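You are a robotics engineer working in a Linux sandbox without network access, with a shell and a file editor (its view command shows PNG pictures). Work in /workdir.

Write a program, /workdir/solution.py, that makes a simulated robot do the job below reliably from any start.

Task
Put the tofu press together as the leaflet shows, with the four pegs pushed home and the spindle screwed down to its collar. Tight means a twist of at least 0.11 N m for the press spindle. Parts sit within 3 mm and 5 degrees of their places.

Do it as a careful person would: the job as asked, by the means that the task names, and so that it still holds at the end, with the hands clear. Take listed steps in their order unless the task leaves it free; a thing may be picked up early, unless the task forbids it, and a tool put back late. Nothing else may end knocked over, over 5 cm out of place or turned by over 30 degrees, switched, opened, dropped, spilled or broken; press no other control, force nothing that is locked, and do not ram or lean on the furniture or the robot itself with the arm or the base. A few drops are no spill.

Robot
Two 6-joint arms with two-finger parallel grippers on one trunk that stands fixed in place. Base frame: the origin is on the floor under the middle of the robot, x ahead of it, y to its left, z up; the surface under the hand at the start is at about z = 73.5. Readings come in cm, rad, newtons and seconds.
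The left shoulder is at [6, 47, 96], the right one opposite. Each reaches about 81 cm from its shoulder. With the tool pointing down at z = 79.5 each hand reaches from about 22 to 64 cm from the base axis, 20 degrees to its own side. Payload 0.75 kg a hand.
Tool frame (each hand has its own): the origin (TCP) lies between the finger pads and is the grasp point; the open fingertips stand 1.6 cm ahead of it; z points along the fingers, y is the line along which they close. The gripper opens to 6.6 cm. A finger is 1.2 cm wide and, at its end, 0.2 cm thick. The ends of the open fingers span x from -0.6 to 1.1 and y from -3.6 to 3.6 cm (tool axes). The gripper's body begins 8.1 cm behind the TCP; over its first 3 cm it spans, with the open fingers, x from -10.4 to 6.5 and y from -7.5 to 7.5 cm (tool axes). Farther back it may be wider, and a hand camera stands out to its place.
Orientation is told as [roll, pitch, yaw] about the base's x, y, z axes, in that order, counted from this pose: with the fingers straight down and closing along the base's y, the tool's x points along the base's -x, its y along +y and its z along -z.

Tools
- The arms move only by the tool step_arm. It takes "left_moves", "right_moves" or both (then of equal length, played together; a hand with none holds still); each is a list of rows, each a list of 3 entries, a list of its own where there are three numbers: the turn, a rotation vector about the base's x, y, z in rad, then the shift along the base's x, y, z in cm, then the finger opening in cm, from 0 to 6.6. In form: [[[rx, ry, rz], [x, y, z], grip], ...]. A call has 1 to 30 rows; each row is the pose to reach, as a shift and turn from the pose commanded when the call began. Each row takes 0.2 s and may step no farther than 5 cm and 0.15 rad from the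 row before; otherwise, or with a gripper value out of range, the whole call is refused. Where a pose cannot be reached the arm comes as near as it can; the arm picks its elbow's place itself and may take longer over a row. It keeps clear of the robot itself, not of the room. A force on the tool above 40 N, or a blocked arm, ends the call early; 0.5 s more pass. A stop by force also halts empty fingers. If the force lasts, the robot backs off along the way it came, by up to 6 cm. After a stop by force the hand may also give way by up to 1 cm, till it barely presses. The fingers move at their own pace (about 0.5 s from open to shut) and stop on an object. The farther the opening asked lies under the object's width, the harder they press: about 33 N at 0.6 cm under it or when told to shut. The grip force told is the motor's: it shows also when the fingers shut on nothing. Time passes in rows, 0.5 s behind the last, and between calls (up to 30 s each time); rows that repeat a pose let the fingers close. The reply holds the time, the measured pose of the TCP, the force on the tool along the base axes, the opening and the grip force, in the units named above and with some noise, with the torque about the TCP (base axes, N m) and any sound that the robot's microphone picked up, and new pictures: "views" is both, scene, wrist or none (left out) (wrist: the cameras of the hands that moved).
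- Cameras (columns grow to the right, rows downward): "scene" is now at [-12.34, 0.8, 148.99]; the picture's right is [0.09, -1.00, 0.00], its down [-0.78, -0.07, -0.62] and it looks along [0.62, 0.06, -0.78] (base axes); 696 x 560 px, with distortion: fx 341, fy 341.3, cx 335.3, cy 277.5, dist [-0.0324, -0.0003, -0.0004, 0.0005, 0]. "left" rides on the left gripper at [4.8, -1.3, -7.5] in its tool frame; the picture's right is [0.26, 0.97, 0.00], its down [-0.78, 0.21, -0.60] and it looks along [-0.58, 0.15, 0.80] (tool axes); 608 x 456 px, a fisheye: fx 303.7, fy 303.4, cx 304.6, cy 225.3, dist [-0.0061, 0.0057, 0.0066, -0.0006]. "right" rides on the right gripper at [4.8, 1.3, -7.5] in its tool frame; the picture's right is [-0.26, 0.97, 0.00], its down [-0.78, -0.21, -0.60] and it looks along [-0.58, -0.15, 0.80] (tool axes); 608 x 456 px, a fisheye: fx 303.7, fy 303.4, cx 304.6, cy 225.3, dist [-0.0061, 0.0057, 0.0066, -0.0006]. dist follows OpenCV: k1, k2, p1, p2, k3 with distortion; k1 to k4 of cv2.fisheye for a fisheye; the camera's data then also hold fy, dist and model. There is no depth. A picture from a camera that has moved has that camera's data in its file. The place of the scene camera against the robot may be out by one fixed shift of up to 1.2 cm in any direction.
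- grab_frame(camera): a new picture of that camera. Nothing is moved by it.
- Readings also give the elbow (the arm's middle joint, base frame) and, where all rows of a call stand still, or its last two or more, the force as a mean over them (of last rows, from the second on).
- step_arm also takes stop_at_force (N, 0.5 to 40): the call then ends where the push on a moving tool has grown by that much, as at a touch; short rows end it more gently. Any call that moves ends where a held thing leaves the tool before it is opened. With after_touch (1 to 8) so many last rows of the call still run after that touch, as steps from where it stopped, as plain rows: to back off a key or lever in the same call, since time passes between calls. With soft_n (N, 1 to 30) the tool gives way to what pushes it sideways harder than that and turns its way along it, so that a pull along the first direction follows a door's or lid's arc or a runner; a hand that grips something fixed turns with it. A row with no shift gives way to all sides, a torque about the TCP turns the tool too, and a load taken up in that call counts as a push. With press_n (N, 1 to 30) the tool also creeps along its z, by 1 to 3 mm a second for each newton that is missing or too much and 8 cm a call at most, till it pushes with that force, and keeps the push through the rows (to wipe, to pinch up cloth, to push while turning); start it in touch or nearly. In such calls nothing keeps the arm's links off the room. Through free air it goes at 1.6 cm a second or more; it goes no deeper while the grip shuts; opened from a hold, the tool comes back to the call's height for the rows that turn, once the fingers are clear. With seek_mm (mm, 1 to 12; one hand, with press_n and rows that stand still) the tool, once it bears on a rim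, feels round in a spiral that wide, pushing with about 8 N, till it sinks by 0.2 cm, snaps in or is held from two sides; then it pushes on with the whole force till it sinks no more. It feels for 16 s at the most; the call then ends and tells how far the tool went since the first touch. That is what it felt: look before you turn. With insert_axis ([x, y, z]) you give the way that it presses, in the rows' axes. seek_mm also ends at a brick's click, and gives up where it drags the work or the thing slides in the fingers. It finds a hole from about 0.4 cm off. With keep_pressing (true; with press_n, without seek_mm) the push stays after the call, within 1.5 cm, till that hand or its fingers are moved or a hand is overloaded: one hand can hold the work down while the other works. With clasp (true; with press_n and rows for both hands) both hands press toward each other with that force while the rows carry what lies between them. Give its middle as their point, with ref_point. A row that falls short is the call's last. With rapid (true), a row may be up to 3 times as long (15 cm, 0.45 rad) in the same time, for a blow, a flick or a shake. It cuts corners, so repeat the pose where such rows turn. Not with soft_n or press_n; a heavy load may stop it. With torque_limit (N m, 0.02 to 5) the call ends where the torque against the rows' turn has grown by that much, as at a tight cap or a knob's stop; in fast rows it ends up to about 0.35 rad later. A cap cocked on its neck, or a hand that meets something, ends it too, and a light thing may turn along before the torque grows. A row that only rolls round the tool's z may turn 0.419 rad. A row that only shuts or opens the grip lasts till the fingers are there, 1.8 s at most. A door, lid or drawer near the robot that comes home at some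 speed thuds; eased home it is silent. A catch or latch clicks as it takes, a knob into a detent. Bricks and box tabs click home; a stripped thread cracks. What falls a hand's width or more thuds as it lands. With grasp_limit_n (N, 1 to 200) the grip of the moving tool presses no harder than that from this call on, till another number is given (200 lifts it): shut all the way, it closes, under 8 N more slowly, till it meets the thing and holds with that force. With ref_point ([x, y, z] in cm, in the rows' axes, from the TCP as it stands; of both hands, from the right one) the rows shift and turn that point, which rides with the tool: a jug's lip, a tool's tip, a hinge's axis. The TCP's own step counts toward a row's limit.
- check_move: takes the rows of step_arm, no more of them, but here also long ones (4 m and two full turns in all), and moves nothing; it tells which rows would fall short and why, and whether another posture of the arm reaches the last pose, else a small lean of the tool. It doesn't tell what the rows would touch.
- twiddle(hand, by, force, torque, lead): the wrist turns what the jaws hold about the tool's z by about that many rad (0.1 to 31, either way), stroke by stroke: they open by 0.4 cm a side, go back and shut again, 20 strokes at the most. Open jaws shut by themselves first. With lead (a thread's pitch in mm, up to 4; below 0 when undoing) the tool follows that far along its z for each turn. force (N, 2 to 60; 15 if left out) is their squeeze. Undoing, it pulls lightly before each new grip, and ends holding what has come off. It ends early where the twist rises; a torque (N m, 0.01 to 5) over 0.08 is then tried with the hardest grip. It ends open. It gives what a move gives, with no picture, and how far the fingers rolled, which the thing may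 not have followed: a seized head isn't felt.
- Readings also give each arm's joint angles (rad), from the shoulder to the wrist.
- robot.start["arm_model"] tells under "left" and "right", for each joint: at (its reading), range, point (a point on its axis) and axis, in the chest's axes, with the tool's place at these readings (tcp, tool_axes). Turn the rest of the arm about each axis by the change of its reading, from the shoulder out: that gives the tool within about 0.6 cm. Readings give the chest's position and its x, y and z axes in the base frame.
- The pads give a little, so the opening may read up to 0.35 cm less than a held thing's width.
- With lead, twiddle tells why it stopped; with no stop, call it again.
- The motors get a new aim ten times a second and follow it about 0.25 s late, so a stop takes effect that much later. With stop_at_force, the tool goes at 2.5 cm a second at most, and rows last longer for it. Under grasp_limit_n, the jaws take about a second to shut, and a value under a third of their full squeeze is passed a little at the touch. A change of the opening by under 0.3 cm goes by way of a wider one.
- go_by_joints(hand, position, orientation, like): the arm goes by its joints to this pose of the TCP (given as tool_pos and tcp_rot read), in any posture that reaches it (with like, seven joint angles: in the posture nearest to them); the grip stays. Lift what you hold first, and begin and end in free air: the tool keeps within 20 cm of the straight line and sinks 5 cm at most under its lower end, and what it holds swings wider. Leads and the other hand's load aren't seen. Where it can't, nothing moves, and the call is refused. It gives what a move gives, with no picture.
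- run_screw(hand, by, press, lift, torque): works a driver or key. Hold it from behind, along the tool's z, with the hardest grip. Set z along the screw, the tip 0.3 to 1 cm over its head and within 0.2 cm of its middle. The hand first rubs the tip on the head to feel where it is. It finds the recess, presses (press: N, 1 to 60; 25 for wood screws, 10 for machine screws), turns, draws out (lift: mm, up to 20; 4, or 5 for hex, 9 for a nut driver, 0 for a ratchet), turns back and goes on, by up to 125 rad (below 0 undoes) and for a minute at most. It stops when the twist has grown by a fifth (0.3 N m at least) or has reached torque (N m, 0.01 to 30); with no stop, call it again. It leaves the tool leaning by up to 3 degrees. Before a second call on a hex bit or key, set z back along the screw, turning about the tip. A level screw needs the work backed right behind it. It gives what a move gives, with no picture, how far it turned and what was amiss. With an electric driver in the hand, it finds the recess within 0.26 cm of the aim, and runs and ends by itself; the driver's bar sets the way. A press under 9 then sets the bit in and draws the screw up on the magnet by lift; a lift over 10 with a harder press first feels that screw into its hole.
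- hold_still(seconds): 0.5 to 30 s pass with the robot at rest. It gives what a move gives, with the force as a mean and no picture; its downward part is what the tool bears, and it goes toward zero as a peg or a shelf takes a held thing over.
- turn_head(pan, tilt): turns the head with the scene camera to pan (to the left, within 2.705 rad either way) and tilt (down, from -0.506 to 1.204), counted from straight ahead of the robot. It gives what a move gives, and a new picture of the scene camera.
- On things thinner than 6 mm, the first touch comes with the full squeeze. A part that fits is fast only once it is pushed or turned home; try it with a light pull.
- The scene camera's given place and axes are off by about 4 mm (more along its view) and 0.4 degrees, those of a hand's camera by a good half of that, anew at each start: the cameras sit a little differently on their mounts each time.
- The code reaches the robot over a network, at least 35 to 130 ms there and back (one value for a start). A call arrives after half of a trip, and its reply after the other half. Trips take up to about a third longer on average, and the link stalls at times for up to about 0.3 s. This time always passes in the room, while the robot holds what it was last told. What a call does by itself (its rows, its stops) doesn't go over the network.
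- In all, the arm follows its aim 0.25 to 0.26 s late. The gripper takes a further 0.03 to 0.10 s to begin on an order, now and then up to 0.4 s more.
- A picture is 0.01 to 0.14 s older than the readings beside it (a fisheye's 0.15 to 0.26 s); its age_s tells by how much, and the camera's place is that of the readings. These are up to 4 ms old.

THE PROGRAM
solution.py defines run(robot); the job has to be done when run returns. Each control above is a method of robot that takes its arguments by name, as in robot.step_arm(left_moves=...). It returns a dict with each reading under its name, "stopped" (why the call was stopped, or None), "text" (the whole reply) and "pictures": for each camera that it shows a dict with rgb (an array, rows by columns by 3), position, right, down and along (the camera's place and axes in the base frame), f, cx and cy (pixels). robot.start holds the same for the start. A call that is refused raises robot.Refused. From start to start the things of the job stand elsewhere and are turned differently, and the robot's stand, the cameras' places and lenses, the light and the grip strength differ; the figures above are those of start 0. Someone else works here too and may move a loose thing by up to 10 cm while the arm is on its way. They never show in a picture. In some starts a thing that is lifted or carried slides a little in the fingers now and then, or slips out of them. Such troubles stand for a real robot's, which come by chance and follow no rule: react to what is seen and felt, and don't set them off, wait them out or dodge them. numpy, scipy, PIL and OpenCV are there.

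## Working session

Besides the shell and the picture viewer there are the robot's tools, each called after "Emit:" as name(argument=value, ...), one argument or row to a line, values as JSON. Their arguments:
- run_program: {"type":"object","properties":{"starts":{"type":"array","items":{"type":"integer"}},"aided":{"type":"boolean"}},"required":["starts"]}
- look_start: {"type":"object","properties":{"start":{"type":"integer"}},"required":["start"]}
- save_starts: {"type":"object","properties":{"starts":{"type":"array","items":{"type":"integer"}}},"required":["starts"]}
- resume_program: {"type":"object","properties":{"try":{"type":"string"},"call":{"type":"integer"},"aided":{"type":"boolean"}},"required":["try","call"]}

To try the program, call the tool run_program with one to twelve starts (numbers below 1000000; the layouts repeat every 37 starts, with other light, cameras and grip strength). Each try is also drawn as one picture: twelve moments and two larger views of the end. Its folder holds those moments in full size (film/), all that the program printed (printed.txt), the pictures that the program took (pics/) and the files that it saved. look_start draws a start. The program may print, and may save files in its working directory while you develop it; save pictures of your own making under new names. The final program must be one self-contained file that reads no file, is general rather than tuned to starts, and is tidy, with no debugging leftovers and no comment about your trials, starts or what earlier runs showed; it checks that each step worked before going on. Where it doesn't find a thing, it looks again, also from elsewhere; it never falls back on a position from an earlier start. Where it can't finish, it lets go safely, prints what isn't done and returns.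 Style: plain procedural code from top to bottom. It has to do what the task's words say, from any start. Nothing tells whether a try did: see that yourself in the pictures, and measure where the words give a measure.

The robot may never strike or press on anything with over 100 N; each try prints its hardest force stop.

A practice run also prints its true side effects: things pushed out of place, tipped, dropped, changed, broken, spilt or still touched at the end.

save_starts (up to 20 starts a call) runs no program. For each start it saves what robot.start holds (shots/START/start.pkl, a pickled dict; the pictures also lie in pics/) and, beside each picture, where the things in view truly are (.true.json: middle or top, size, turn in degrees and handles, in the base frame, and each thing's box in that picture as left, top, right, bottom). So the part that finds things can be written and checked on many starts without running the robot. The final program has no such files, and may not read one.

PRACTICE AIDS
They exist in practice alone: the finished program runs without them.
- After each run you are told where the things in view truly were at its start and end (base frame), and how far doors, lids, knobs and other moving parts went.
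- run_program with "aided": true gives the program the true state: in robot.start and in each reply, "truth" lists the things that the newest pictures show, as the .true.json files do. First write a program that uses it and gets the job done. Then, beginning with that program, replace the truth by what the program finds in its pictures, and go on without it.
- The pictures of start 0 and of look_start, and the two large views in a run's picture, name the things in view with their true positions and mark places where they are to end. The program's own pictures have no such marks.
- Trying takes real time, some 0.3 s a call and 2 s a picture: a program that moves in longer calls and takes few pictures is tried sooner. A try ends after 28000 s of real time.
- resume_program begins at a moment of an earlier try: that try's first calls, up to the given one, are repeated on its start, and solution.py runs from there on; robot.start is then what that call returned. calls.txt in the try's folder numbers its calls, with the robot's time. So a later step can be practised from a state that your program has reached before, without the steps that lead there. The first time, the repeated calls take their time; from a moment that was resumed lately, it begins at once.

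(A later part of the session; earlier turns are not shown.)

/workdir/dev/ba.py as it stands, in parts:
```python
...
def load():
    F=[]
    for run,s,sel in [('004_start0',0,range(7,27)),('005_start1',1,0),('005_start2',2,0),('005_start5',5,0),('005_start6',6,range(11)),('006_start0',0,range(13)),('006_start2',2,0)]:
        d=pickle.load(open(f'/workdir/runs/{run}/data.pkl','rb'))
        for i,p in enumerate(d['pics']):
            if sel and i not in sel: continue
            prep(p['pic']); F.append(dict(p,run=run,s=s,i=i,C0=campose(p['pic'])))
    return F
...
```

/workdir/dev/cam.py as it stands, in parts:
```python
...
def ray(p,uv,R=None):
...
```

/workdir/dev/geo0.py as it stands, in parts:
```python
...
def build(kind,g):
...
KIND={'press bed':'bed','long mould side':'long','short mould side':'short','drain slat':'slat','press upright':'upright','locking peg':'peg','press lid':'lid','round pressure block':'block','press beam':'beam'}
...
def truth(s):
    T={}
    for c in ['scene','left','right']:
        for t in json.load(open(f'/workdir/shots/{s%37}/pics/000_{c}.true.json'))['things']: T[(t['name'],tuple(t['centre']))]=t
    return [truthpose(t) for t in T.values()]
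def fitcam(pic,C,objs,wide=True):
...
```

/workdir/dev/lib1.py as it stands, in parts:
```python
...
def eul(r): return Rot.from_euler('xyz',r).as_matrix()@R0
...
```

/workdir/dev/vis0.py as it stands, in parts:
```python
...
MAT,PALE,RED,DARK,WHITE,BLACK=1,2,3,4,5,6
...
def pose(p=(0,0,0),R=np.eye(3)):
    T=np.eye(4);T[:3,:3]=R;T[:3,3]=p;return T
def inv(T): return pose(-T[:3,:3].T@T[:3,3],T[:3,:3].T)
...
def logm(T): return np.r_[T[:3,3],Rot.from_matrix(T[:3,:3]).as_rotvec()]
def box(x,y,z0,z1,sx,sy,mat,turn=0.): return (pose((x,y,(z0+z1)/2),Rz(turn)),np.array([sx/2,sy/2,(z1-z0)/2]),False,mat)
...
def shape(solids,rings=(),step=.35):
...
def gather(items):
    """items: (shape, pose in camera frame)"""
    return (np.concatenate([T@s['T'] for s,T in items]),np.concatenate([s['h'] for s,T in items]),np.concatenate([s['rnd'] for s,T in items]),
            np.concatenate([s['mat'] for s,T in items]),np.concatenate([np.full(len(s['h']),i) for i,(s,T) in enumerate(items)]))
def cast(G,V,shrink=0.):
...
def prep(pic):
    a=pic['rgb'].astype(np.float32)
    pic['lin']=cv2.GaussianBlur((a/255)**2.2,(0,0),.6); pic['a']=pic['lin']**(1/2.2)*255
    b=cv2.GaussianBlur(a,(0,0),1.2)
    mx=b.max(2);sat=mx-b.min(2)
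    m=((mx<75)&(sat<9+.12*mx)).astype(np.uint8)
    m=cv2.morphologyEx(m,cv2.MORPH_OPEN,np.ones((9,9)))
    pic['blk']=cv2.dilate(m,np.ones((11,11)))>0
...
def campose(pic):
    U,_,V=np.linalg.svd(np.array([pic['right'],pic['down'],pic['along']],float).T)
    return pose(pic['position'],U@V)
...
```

View /workdir/dev/b.png

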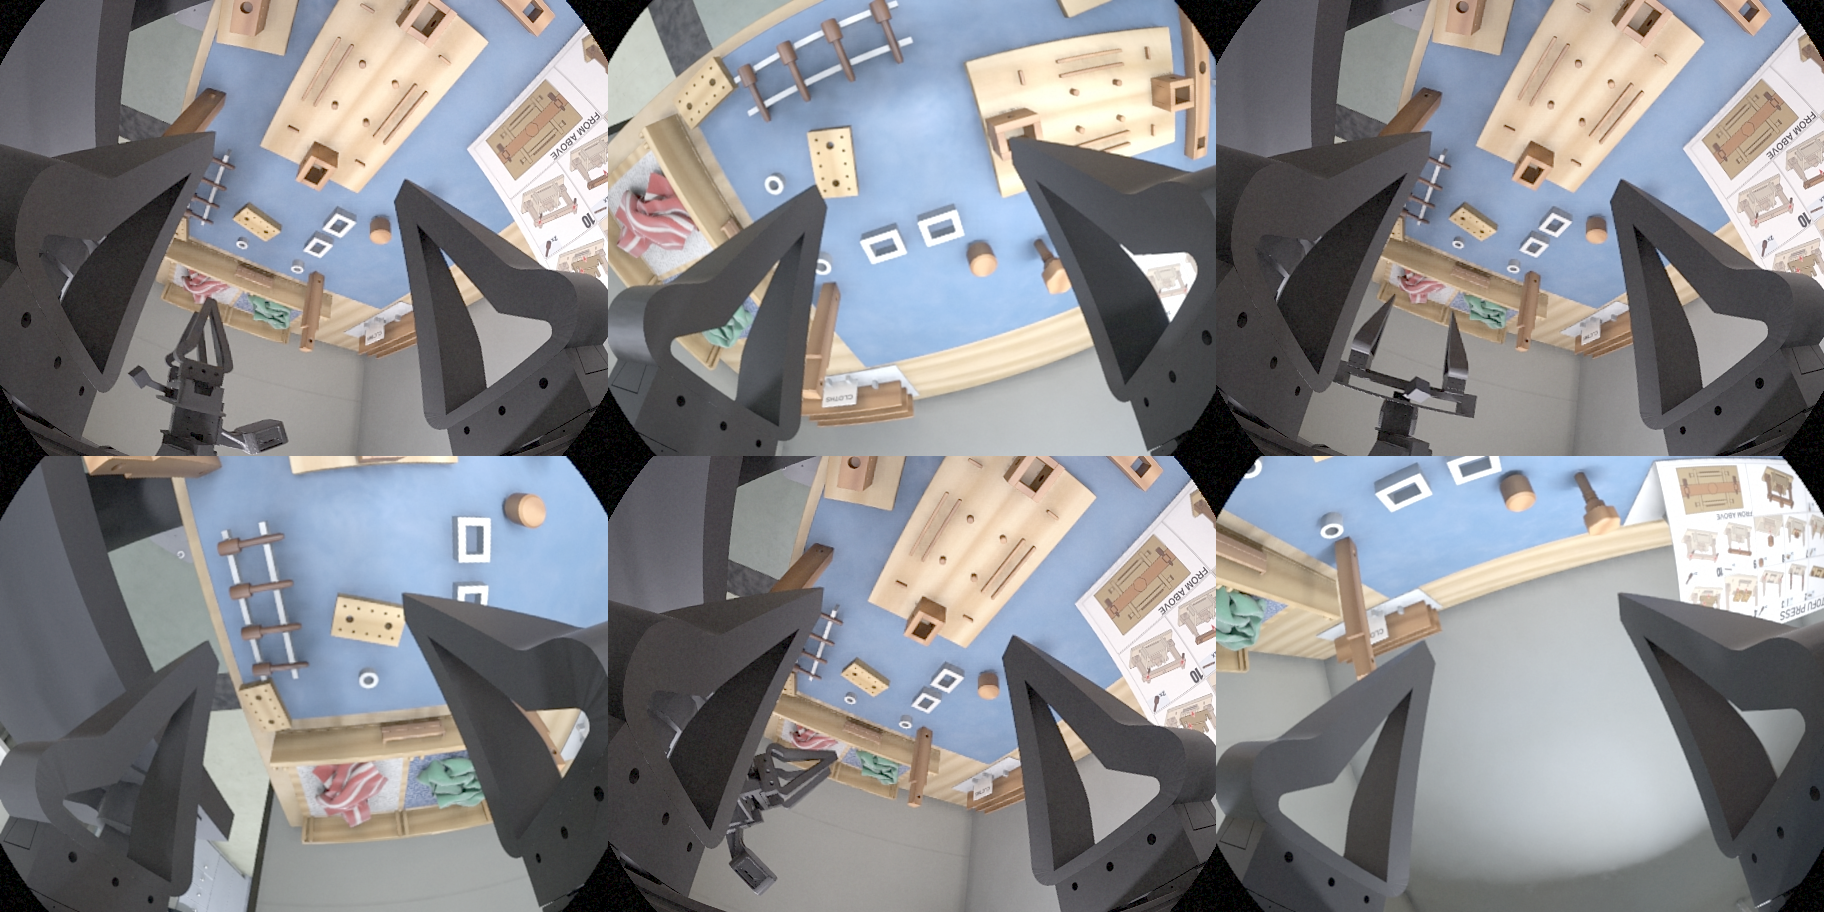

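```bash
cd /workdir/dev; cat err2.py | head -30; python err2.py 2>&1 | tail -22 | cut -c1-200; python - <<'E'
import pickle,numpy as np
from geo0 import *
from lib1 import eul,ik
from cam import ray
np.set_printoptions(precision=3,suppress=True,linewidth=160)
d=pickle.load(open('../runs/005_start1/data.pkl','rb'))
M=[logm(inv(pose(p['last']['left_tool_pos'],eul(p['last']['left_tcp_rot'])))@campose(p['pic'])) for p in d['pics'][1:]]
print('mount',np.mean(M,0),np.std(M,0))
g=pickle.load(open('ba2.pkl','rb'))[0]
SH={k:build(k,g) for k in set(KIND.values())}
for s in range(0,37,3):
    st=pickle.load(open(f'../shots/{s}/start.pkl','rb'));tr=truth(s)
    o=np.mean([T[:2,3] for k,T in tr if k=='long'],0)-[46,41.25]
    objs=[(SH[k],T) for k,T in tr]+[(shape([box(56+o[0],2.5+o[1],73.5,74.7,56,90,MAT)]),np.eye(4))]
    for c in('scene','right'):
        pic=st['pictures'][c];prep(pic);C=fitcam(pic,campose(pic),objs,c!='scene')[0]
        H,W=pic['rgb'].shape[:2];u,v=np.meshgrid(np.arange(0,W,2),np.arange(0,H,2));G=gather([(a,inv(C)@T) for a,T in objs])
        m=np.r_[G[3],0][cast(G,ray(pic,np.c_[u.ravel(),v.ravel()],np.eye(3)))[1]//3].reshape(u.shape);m[pic['blk'][::2,::2]]=0
        lg=np.log(pic['a'][::2,::2]+6);f=np.dstack([lg[...,0]-lg[...,2],lg[...,0]-lg[...,1],lg[...,1]])
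        print(s,c[0],*[np.median(f[cv2.erode((m==k).astype(np.uint8),np.ones((2,2)))>0],0).round(2) for k in(1,2,3,4)])
E
```

```text
from geo0 import *
import pickle
from lib1 import SH,UP,OFF,FORE,HAND
np.set_printoptions(suppress=True,linewidth=200,precision=2)
D=pickle.load(open('err.pkl','rb'))
def axes(h,q):
    A=Rz(q[0]);B=A@Ry(q[1]+q[2]);C=B@Rz(q[3])@Ry(q[4]);e=SH[h]+UP*(A@Ry(q[1]+OFF))[:,2];w=e+FORE*B[:,2]
    return np.array([[0,0,1],A[:,1],A[:,1],B[:,2],C[:,1],C[:,2]]),np.array([SH[h],SH[h],e,w,w,w])
def grav(h,q,T):
    a,o=axes(h,q);M=[(.8,(o[1]+o[2])/2,1),(.7,(o[2]+o[3])/2,2),(.9,at(T,[-1,0,-11]),5)]
    return np.array([sum(np.cross(p-o[j],[0,0,-m*.0981])@a[j] for m,p,k in M if k>=j) for j in range(6)])
grp=sorted({(d[0][4:],d[1]) for d in D})
for mode in(0,1,2):
    A=[];b=[]
    for run,h,q,T0,T,M in D:
        a,o=axes(h,q);J=np.r_[np.cross(a,T0[:3,3]-o).T,a.T];R=T0[:3,:3];c=R@M[:3,3]
        Jm=np.block([[R,np.cross(R.T,-c).T],[0*R,R]])
        X=np.zeros((6,12*len(grp)+12));k=grp.index((run[4:],h))*12;X[:,k:k+12]=np.c_[J,Jm];t=grav(h,q,T0)
        if mode>0:X[:,-12:-6]=J*t
        if mode>1:X[:,-6:]=J*np.tanh(t/.05)
        A.append(X);b.append(np.r_[T[:3,3]-T0[:3,3],Rot.from_matrix(T[:3,:3]@R.T).as_rotvec()])
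    A=np.array(A);b=np.array(b);w=np.array([10,10,10,300,300,300.]);pr=np.r_[np.tile([30]*6+[5,5,5,250,250,250],len(grp)),[100]*12]
    x=np.linalg.lstsq(np.r_[(A*w[:,None]).reshape(-1,A.shape[2]),np.diag(pr)],np.r_[(b*w).ravel(),0*pr],rcond=None)[0]
    r=(b-A@x)*[10,10,10,57.3,57.3,57.3];print(mode,r.std(0),1.48*np.median(np.abs(r),0),np.abs(r).max(0),x[-12:]*1000)
for i,k in enumerate(grp):print(k,x[i*12:i*12+6]*1000,x[i*12+6:i*12+12]*[10,10,10,57,57,57])
for k in grp: print(k,np.mean([d[5][:3,3] for d in D if (d[0][4:],d[1])==k],0),np.std([d[5][:3,3] for d in D if (d[0][4:],d[1])==k],0))
0 [1.   0.93 1.43 0.17 0.23 0.13] [0.71 0.83 0.93 0.15 0.17 0.13] [4.13 2.54 4.92 0.6  1.07 0.45] [-0. -0. -0. -0. -0. -0. -0. -0. -0. -0. -0. -0.]
1 [1.   0.93 1.24 0.16 0.22 0.11] [0.74 0.79 1.15 0.16 0.17 0.11] [4.23 2.48 3.66 0.51 0.92 0.41] [-0.   -1.68 -0.36  3.26 -1.12  2.09 -0.   -0.   -0.   -0.   -0.    0.  ]
2 [1.   0.93 1.24 0.16 0.21 0.12] [0.72 0.79 1.16 0.15 0.17 0.12] [4.25 2.49 3.65 0.51 0.91 0.42] [-0.   -1.69 -0.38  3.2  -1.91  0.12  0.    4.61  0.01  0.08  0.25  0.85]
('start0', 'left') [-24.2   12.2   -5.59  68.7    1.95 -10.12] [ 1.99 -1.38 -0.84 -0.25 -0.02  0.  ]
('start0', 'right') [ -2.16   8.44   2.4    3.56  -4.98 -42.45] [-0.5   0.14  2.8  -0.08 -0.14 -0.04]
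('start1', 'left') [-17.76   5.41   3.    38.71 -13.1   35.13] [ 3.07 -1.2  -3.17 -0.19  0.03  0.03]
('start2', 'left') [ 24.86  10.18  -2.02 -54.08  19.23  27.43] [-2.47  1.28 -1.75 -0.01  0.33  0.01]
('start5', 'left') [ 7.7  13.21 -8.95 -9.09 21.37  1.51] [-1.87 -2.56 -0.64  0.01 -0.08  0.03]
('start6', 'left') [-23.12   1.77  11.22  51.15 -20.32  -7.9 ] [ 0.55 -2.22 -5.03 -0.03 -0.13  0.01]
('start0', 'left') [ 4.79 -1.25 -7.51] [0.02 0.03 0.02]
('start0', 'right') [ 4.82  1.22 -7.54] [0.02 0.03 0.03]
('start1', 'left') [ 4.79 -1.26 -7.51] [0.02 0.02 0.03]
('start2', 'left') [ 4.78 -1.28 -7.49] [0.03 0.03 0.05]
('start5', 'left') [ 4.78 -1.25 -7.5 ] [0.03 0.02 0.04]
('start6', 'left') [ 4.77 -1.26 -7.49] [0.02 0.02 0.04]
mount [ 4.789 -1.263 -7.512 -0.544 -0.418  1.266] [0.024 0.02  0.028 0.002 0.001 0.001]
0 s [-0.48 -0.22  4.65] [0.44 0.17 4.95] [0.61 0.31 4.47] [0.24 0.19 4.28]
0 r [-0.44 -0.2   5.16] [0.34 0.11 5.43] [0.61 0.32 4.62] [0.3  0.24 4.68]
3 s [-0.57 -0.25  4.69] [0.37 0.15 4.96] [0.55 0.29 4.32] [0.16 0.18 4.35]
3 r [-0.52 -0.25  5.21] [0.27 0.06 5.48] [0.54 0.27 4.88] [0.24 0.21 4.81]
6 s [-0.5  -0.24  4.52] [0.43 0.15 4.83] [0.57 0.3  4.34] [0.22 0.18 3.97]
6 r [-0.44 -0.2   4.95] [0.46 0.18 5.31] [0.68 0.35 4.44] [0.41 0.29 4.28]
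9 s [-0.56 -0.3   4.81] [0.34 0.09 5.11] [0.55 0.25 4.37] [0.17 0.13 4.38]
9 r [-0.53 -0.26  4.9 ] [0.34 0.11 5.24] [0.58 0.28 4.72] [0.3  0.23 4.37]
12 s [-0.54 -0.25  4.34] [0.41 0.14 4.74] [0.61 0.31 4.07] [0.22 0.19 3.78]
12 r [-0.56 -0.28  4.57] [0.39 0.12 5.03] [0.62 0.29 4.11] [0.31 0.21 3.97]
15 s [-0.57 -0.26  4.73] [0.34 0.13 5.07] [0.53 0.28 4.44] [0.12 0.15 4.5 ]
15 r [-0.54 -0.25  5.  ] [0.31 0.11 5.33] [0.58 0.3  4.65] [0.21 0.2  4.52]
18 s [-0.38 -0.18  4.78] [0.51 0.19 5.07] [0.75 0.36 4.3 ] [0.31 0.23 4.41]
18 r [-0.29 -0.13  4.97] [0.49 0.17 5.33] [0.83 0.4  4.77] [0.48 0.31 4.53]
21 s [-0.58 -0.27  4.57] [0.35 0.12 4.85] [0.57 0.28 4.04] [0.19 0.17 3.86]
21 r [-0.55 -0.26  4.7 ] [0.37 0.14 5.09] [0.6  0.31 4.3 ] [0.33 0.25 3.96]
24 s [-0.44 -0.22  4.75] [0.48 0.17 4.99] [0.67 0.32 4.22] [0.25 0.18 4.33]
24 r [-0.42 -0.22  5.15] [0.34 0.06 5.49] [0.62 0.3  4.94] [0.38 0.25 4.69]
27 s [-0.42 -0.18  4.44] [0.52 0.21 4.72] [0.73 0.38 4.05] [0.29 0.24 4.17]
27 r [-0.54 -0.26  4.9 ] [0.34 0.12 5.2 ] [0.59 0.29 4.47] [0.25 0.21 4.44]
30 s [-0.56 -0.26  4.51] [0.38 0.13 4.84] [0.58 0.3  4.1 ] [0.2  0.18 4.19]
30 r [-0.5  -0.23  4.9 ] [0.37 0.14 5.26] [0.64 0.32 4.72] [0.29 0.23 4.47]
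33 s [-0.6  -0.27  4.59] [0.33 0.12 4.91] [0.5  0.27 4.27] [0.07 0.13 4.26]
33 r [-0.58 -0.26  4.97] [0.31 0.11 5.37] [0.56 0.29 4.46] [0.23 0.22 4.57]
36 s [-0.55 -0.26  4.58] [0.39 0.14 4.9 ] [0.58 0.3  3.98] [0.25 0.2  4.14]
36 r [-0.43 -0.21  4.94] [0.45 0.16 5.27] [0.68 0.33 4.33] [0.42 0.28 4.44]
```

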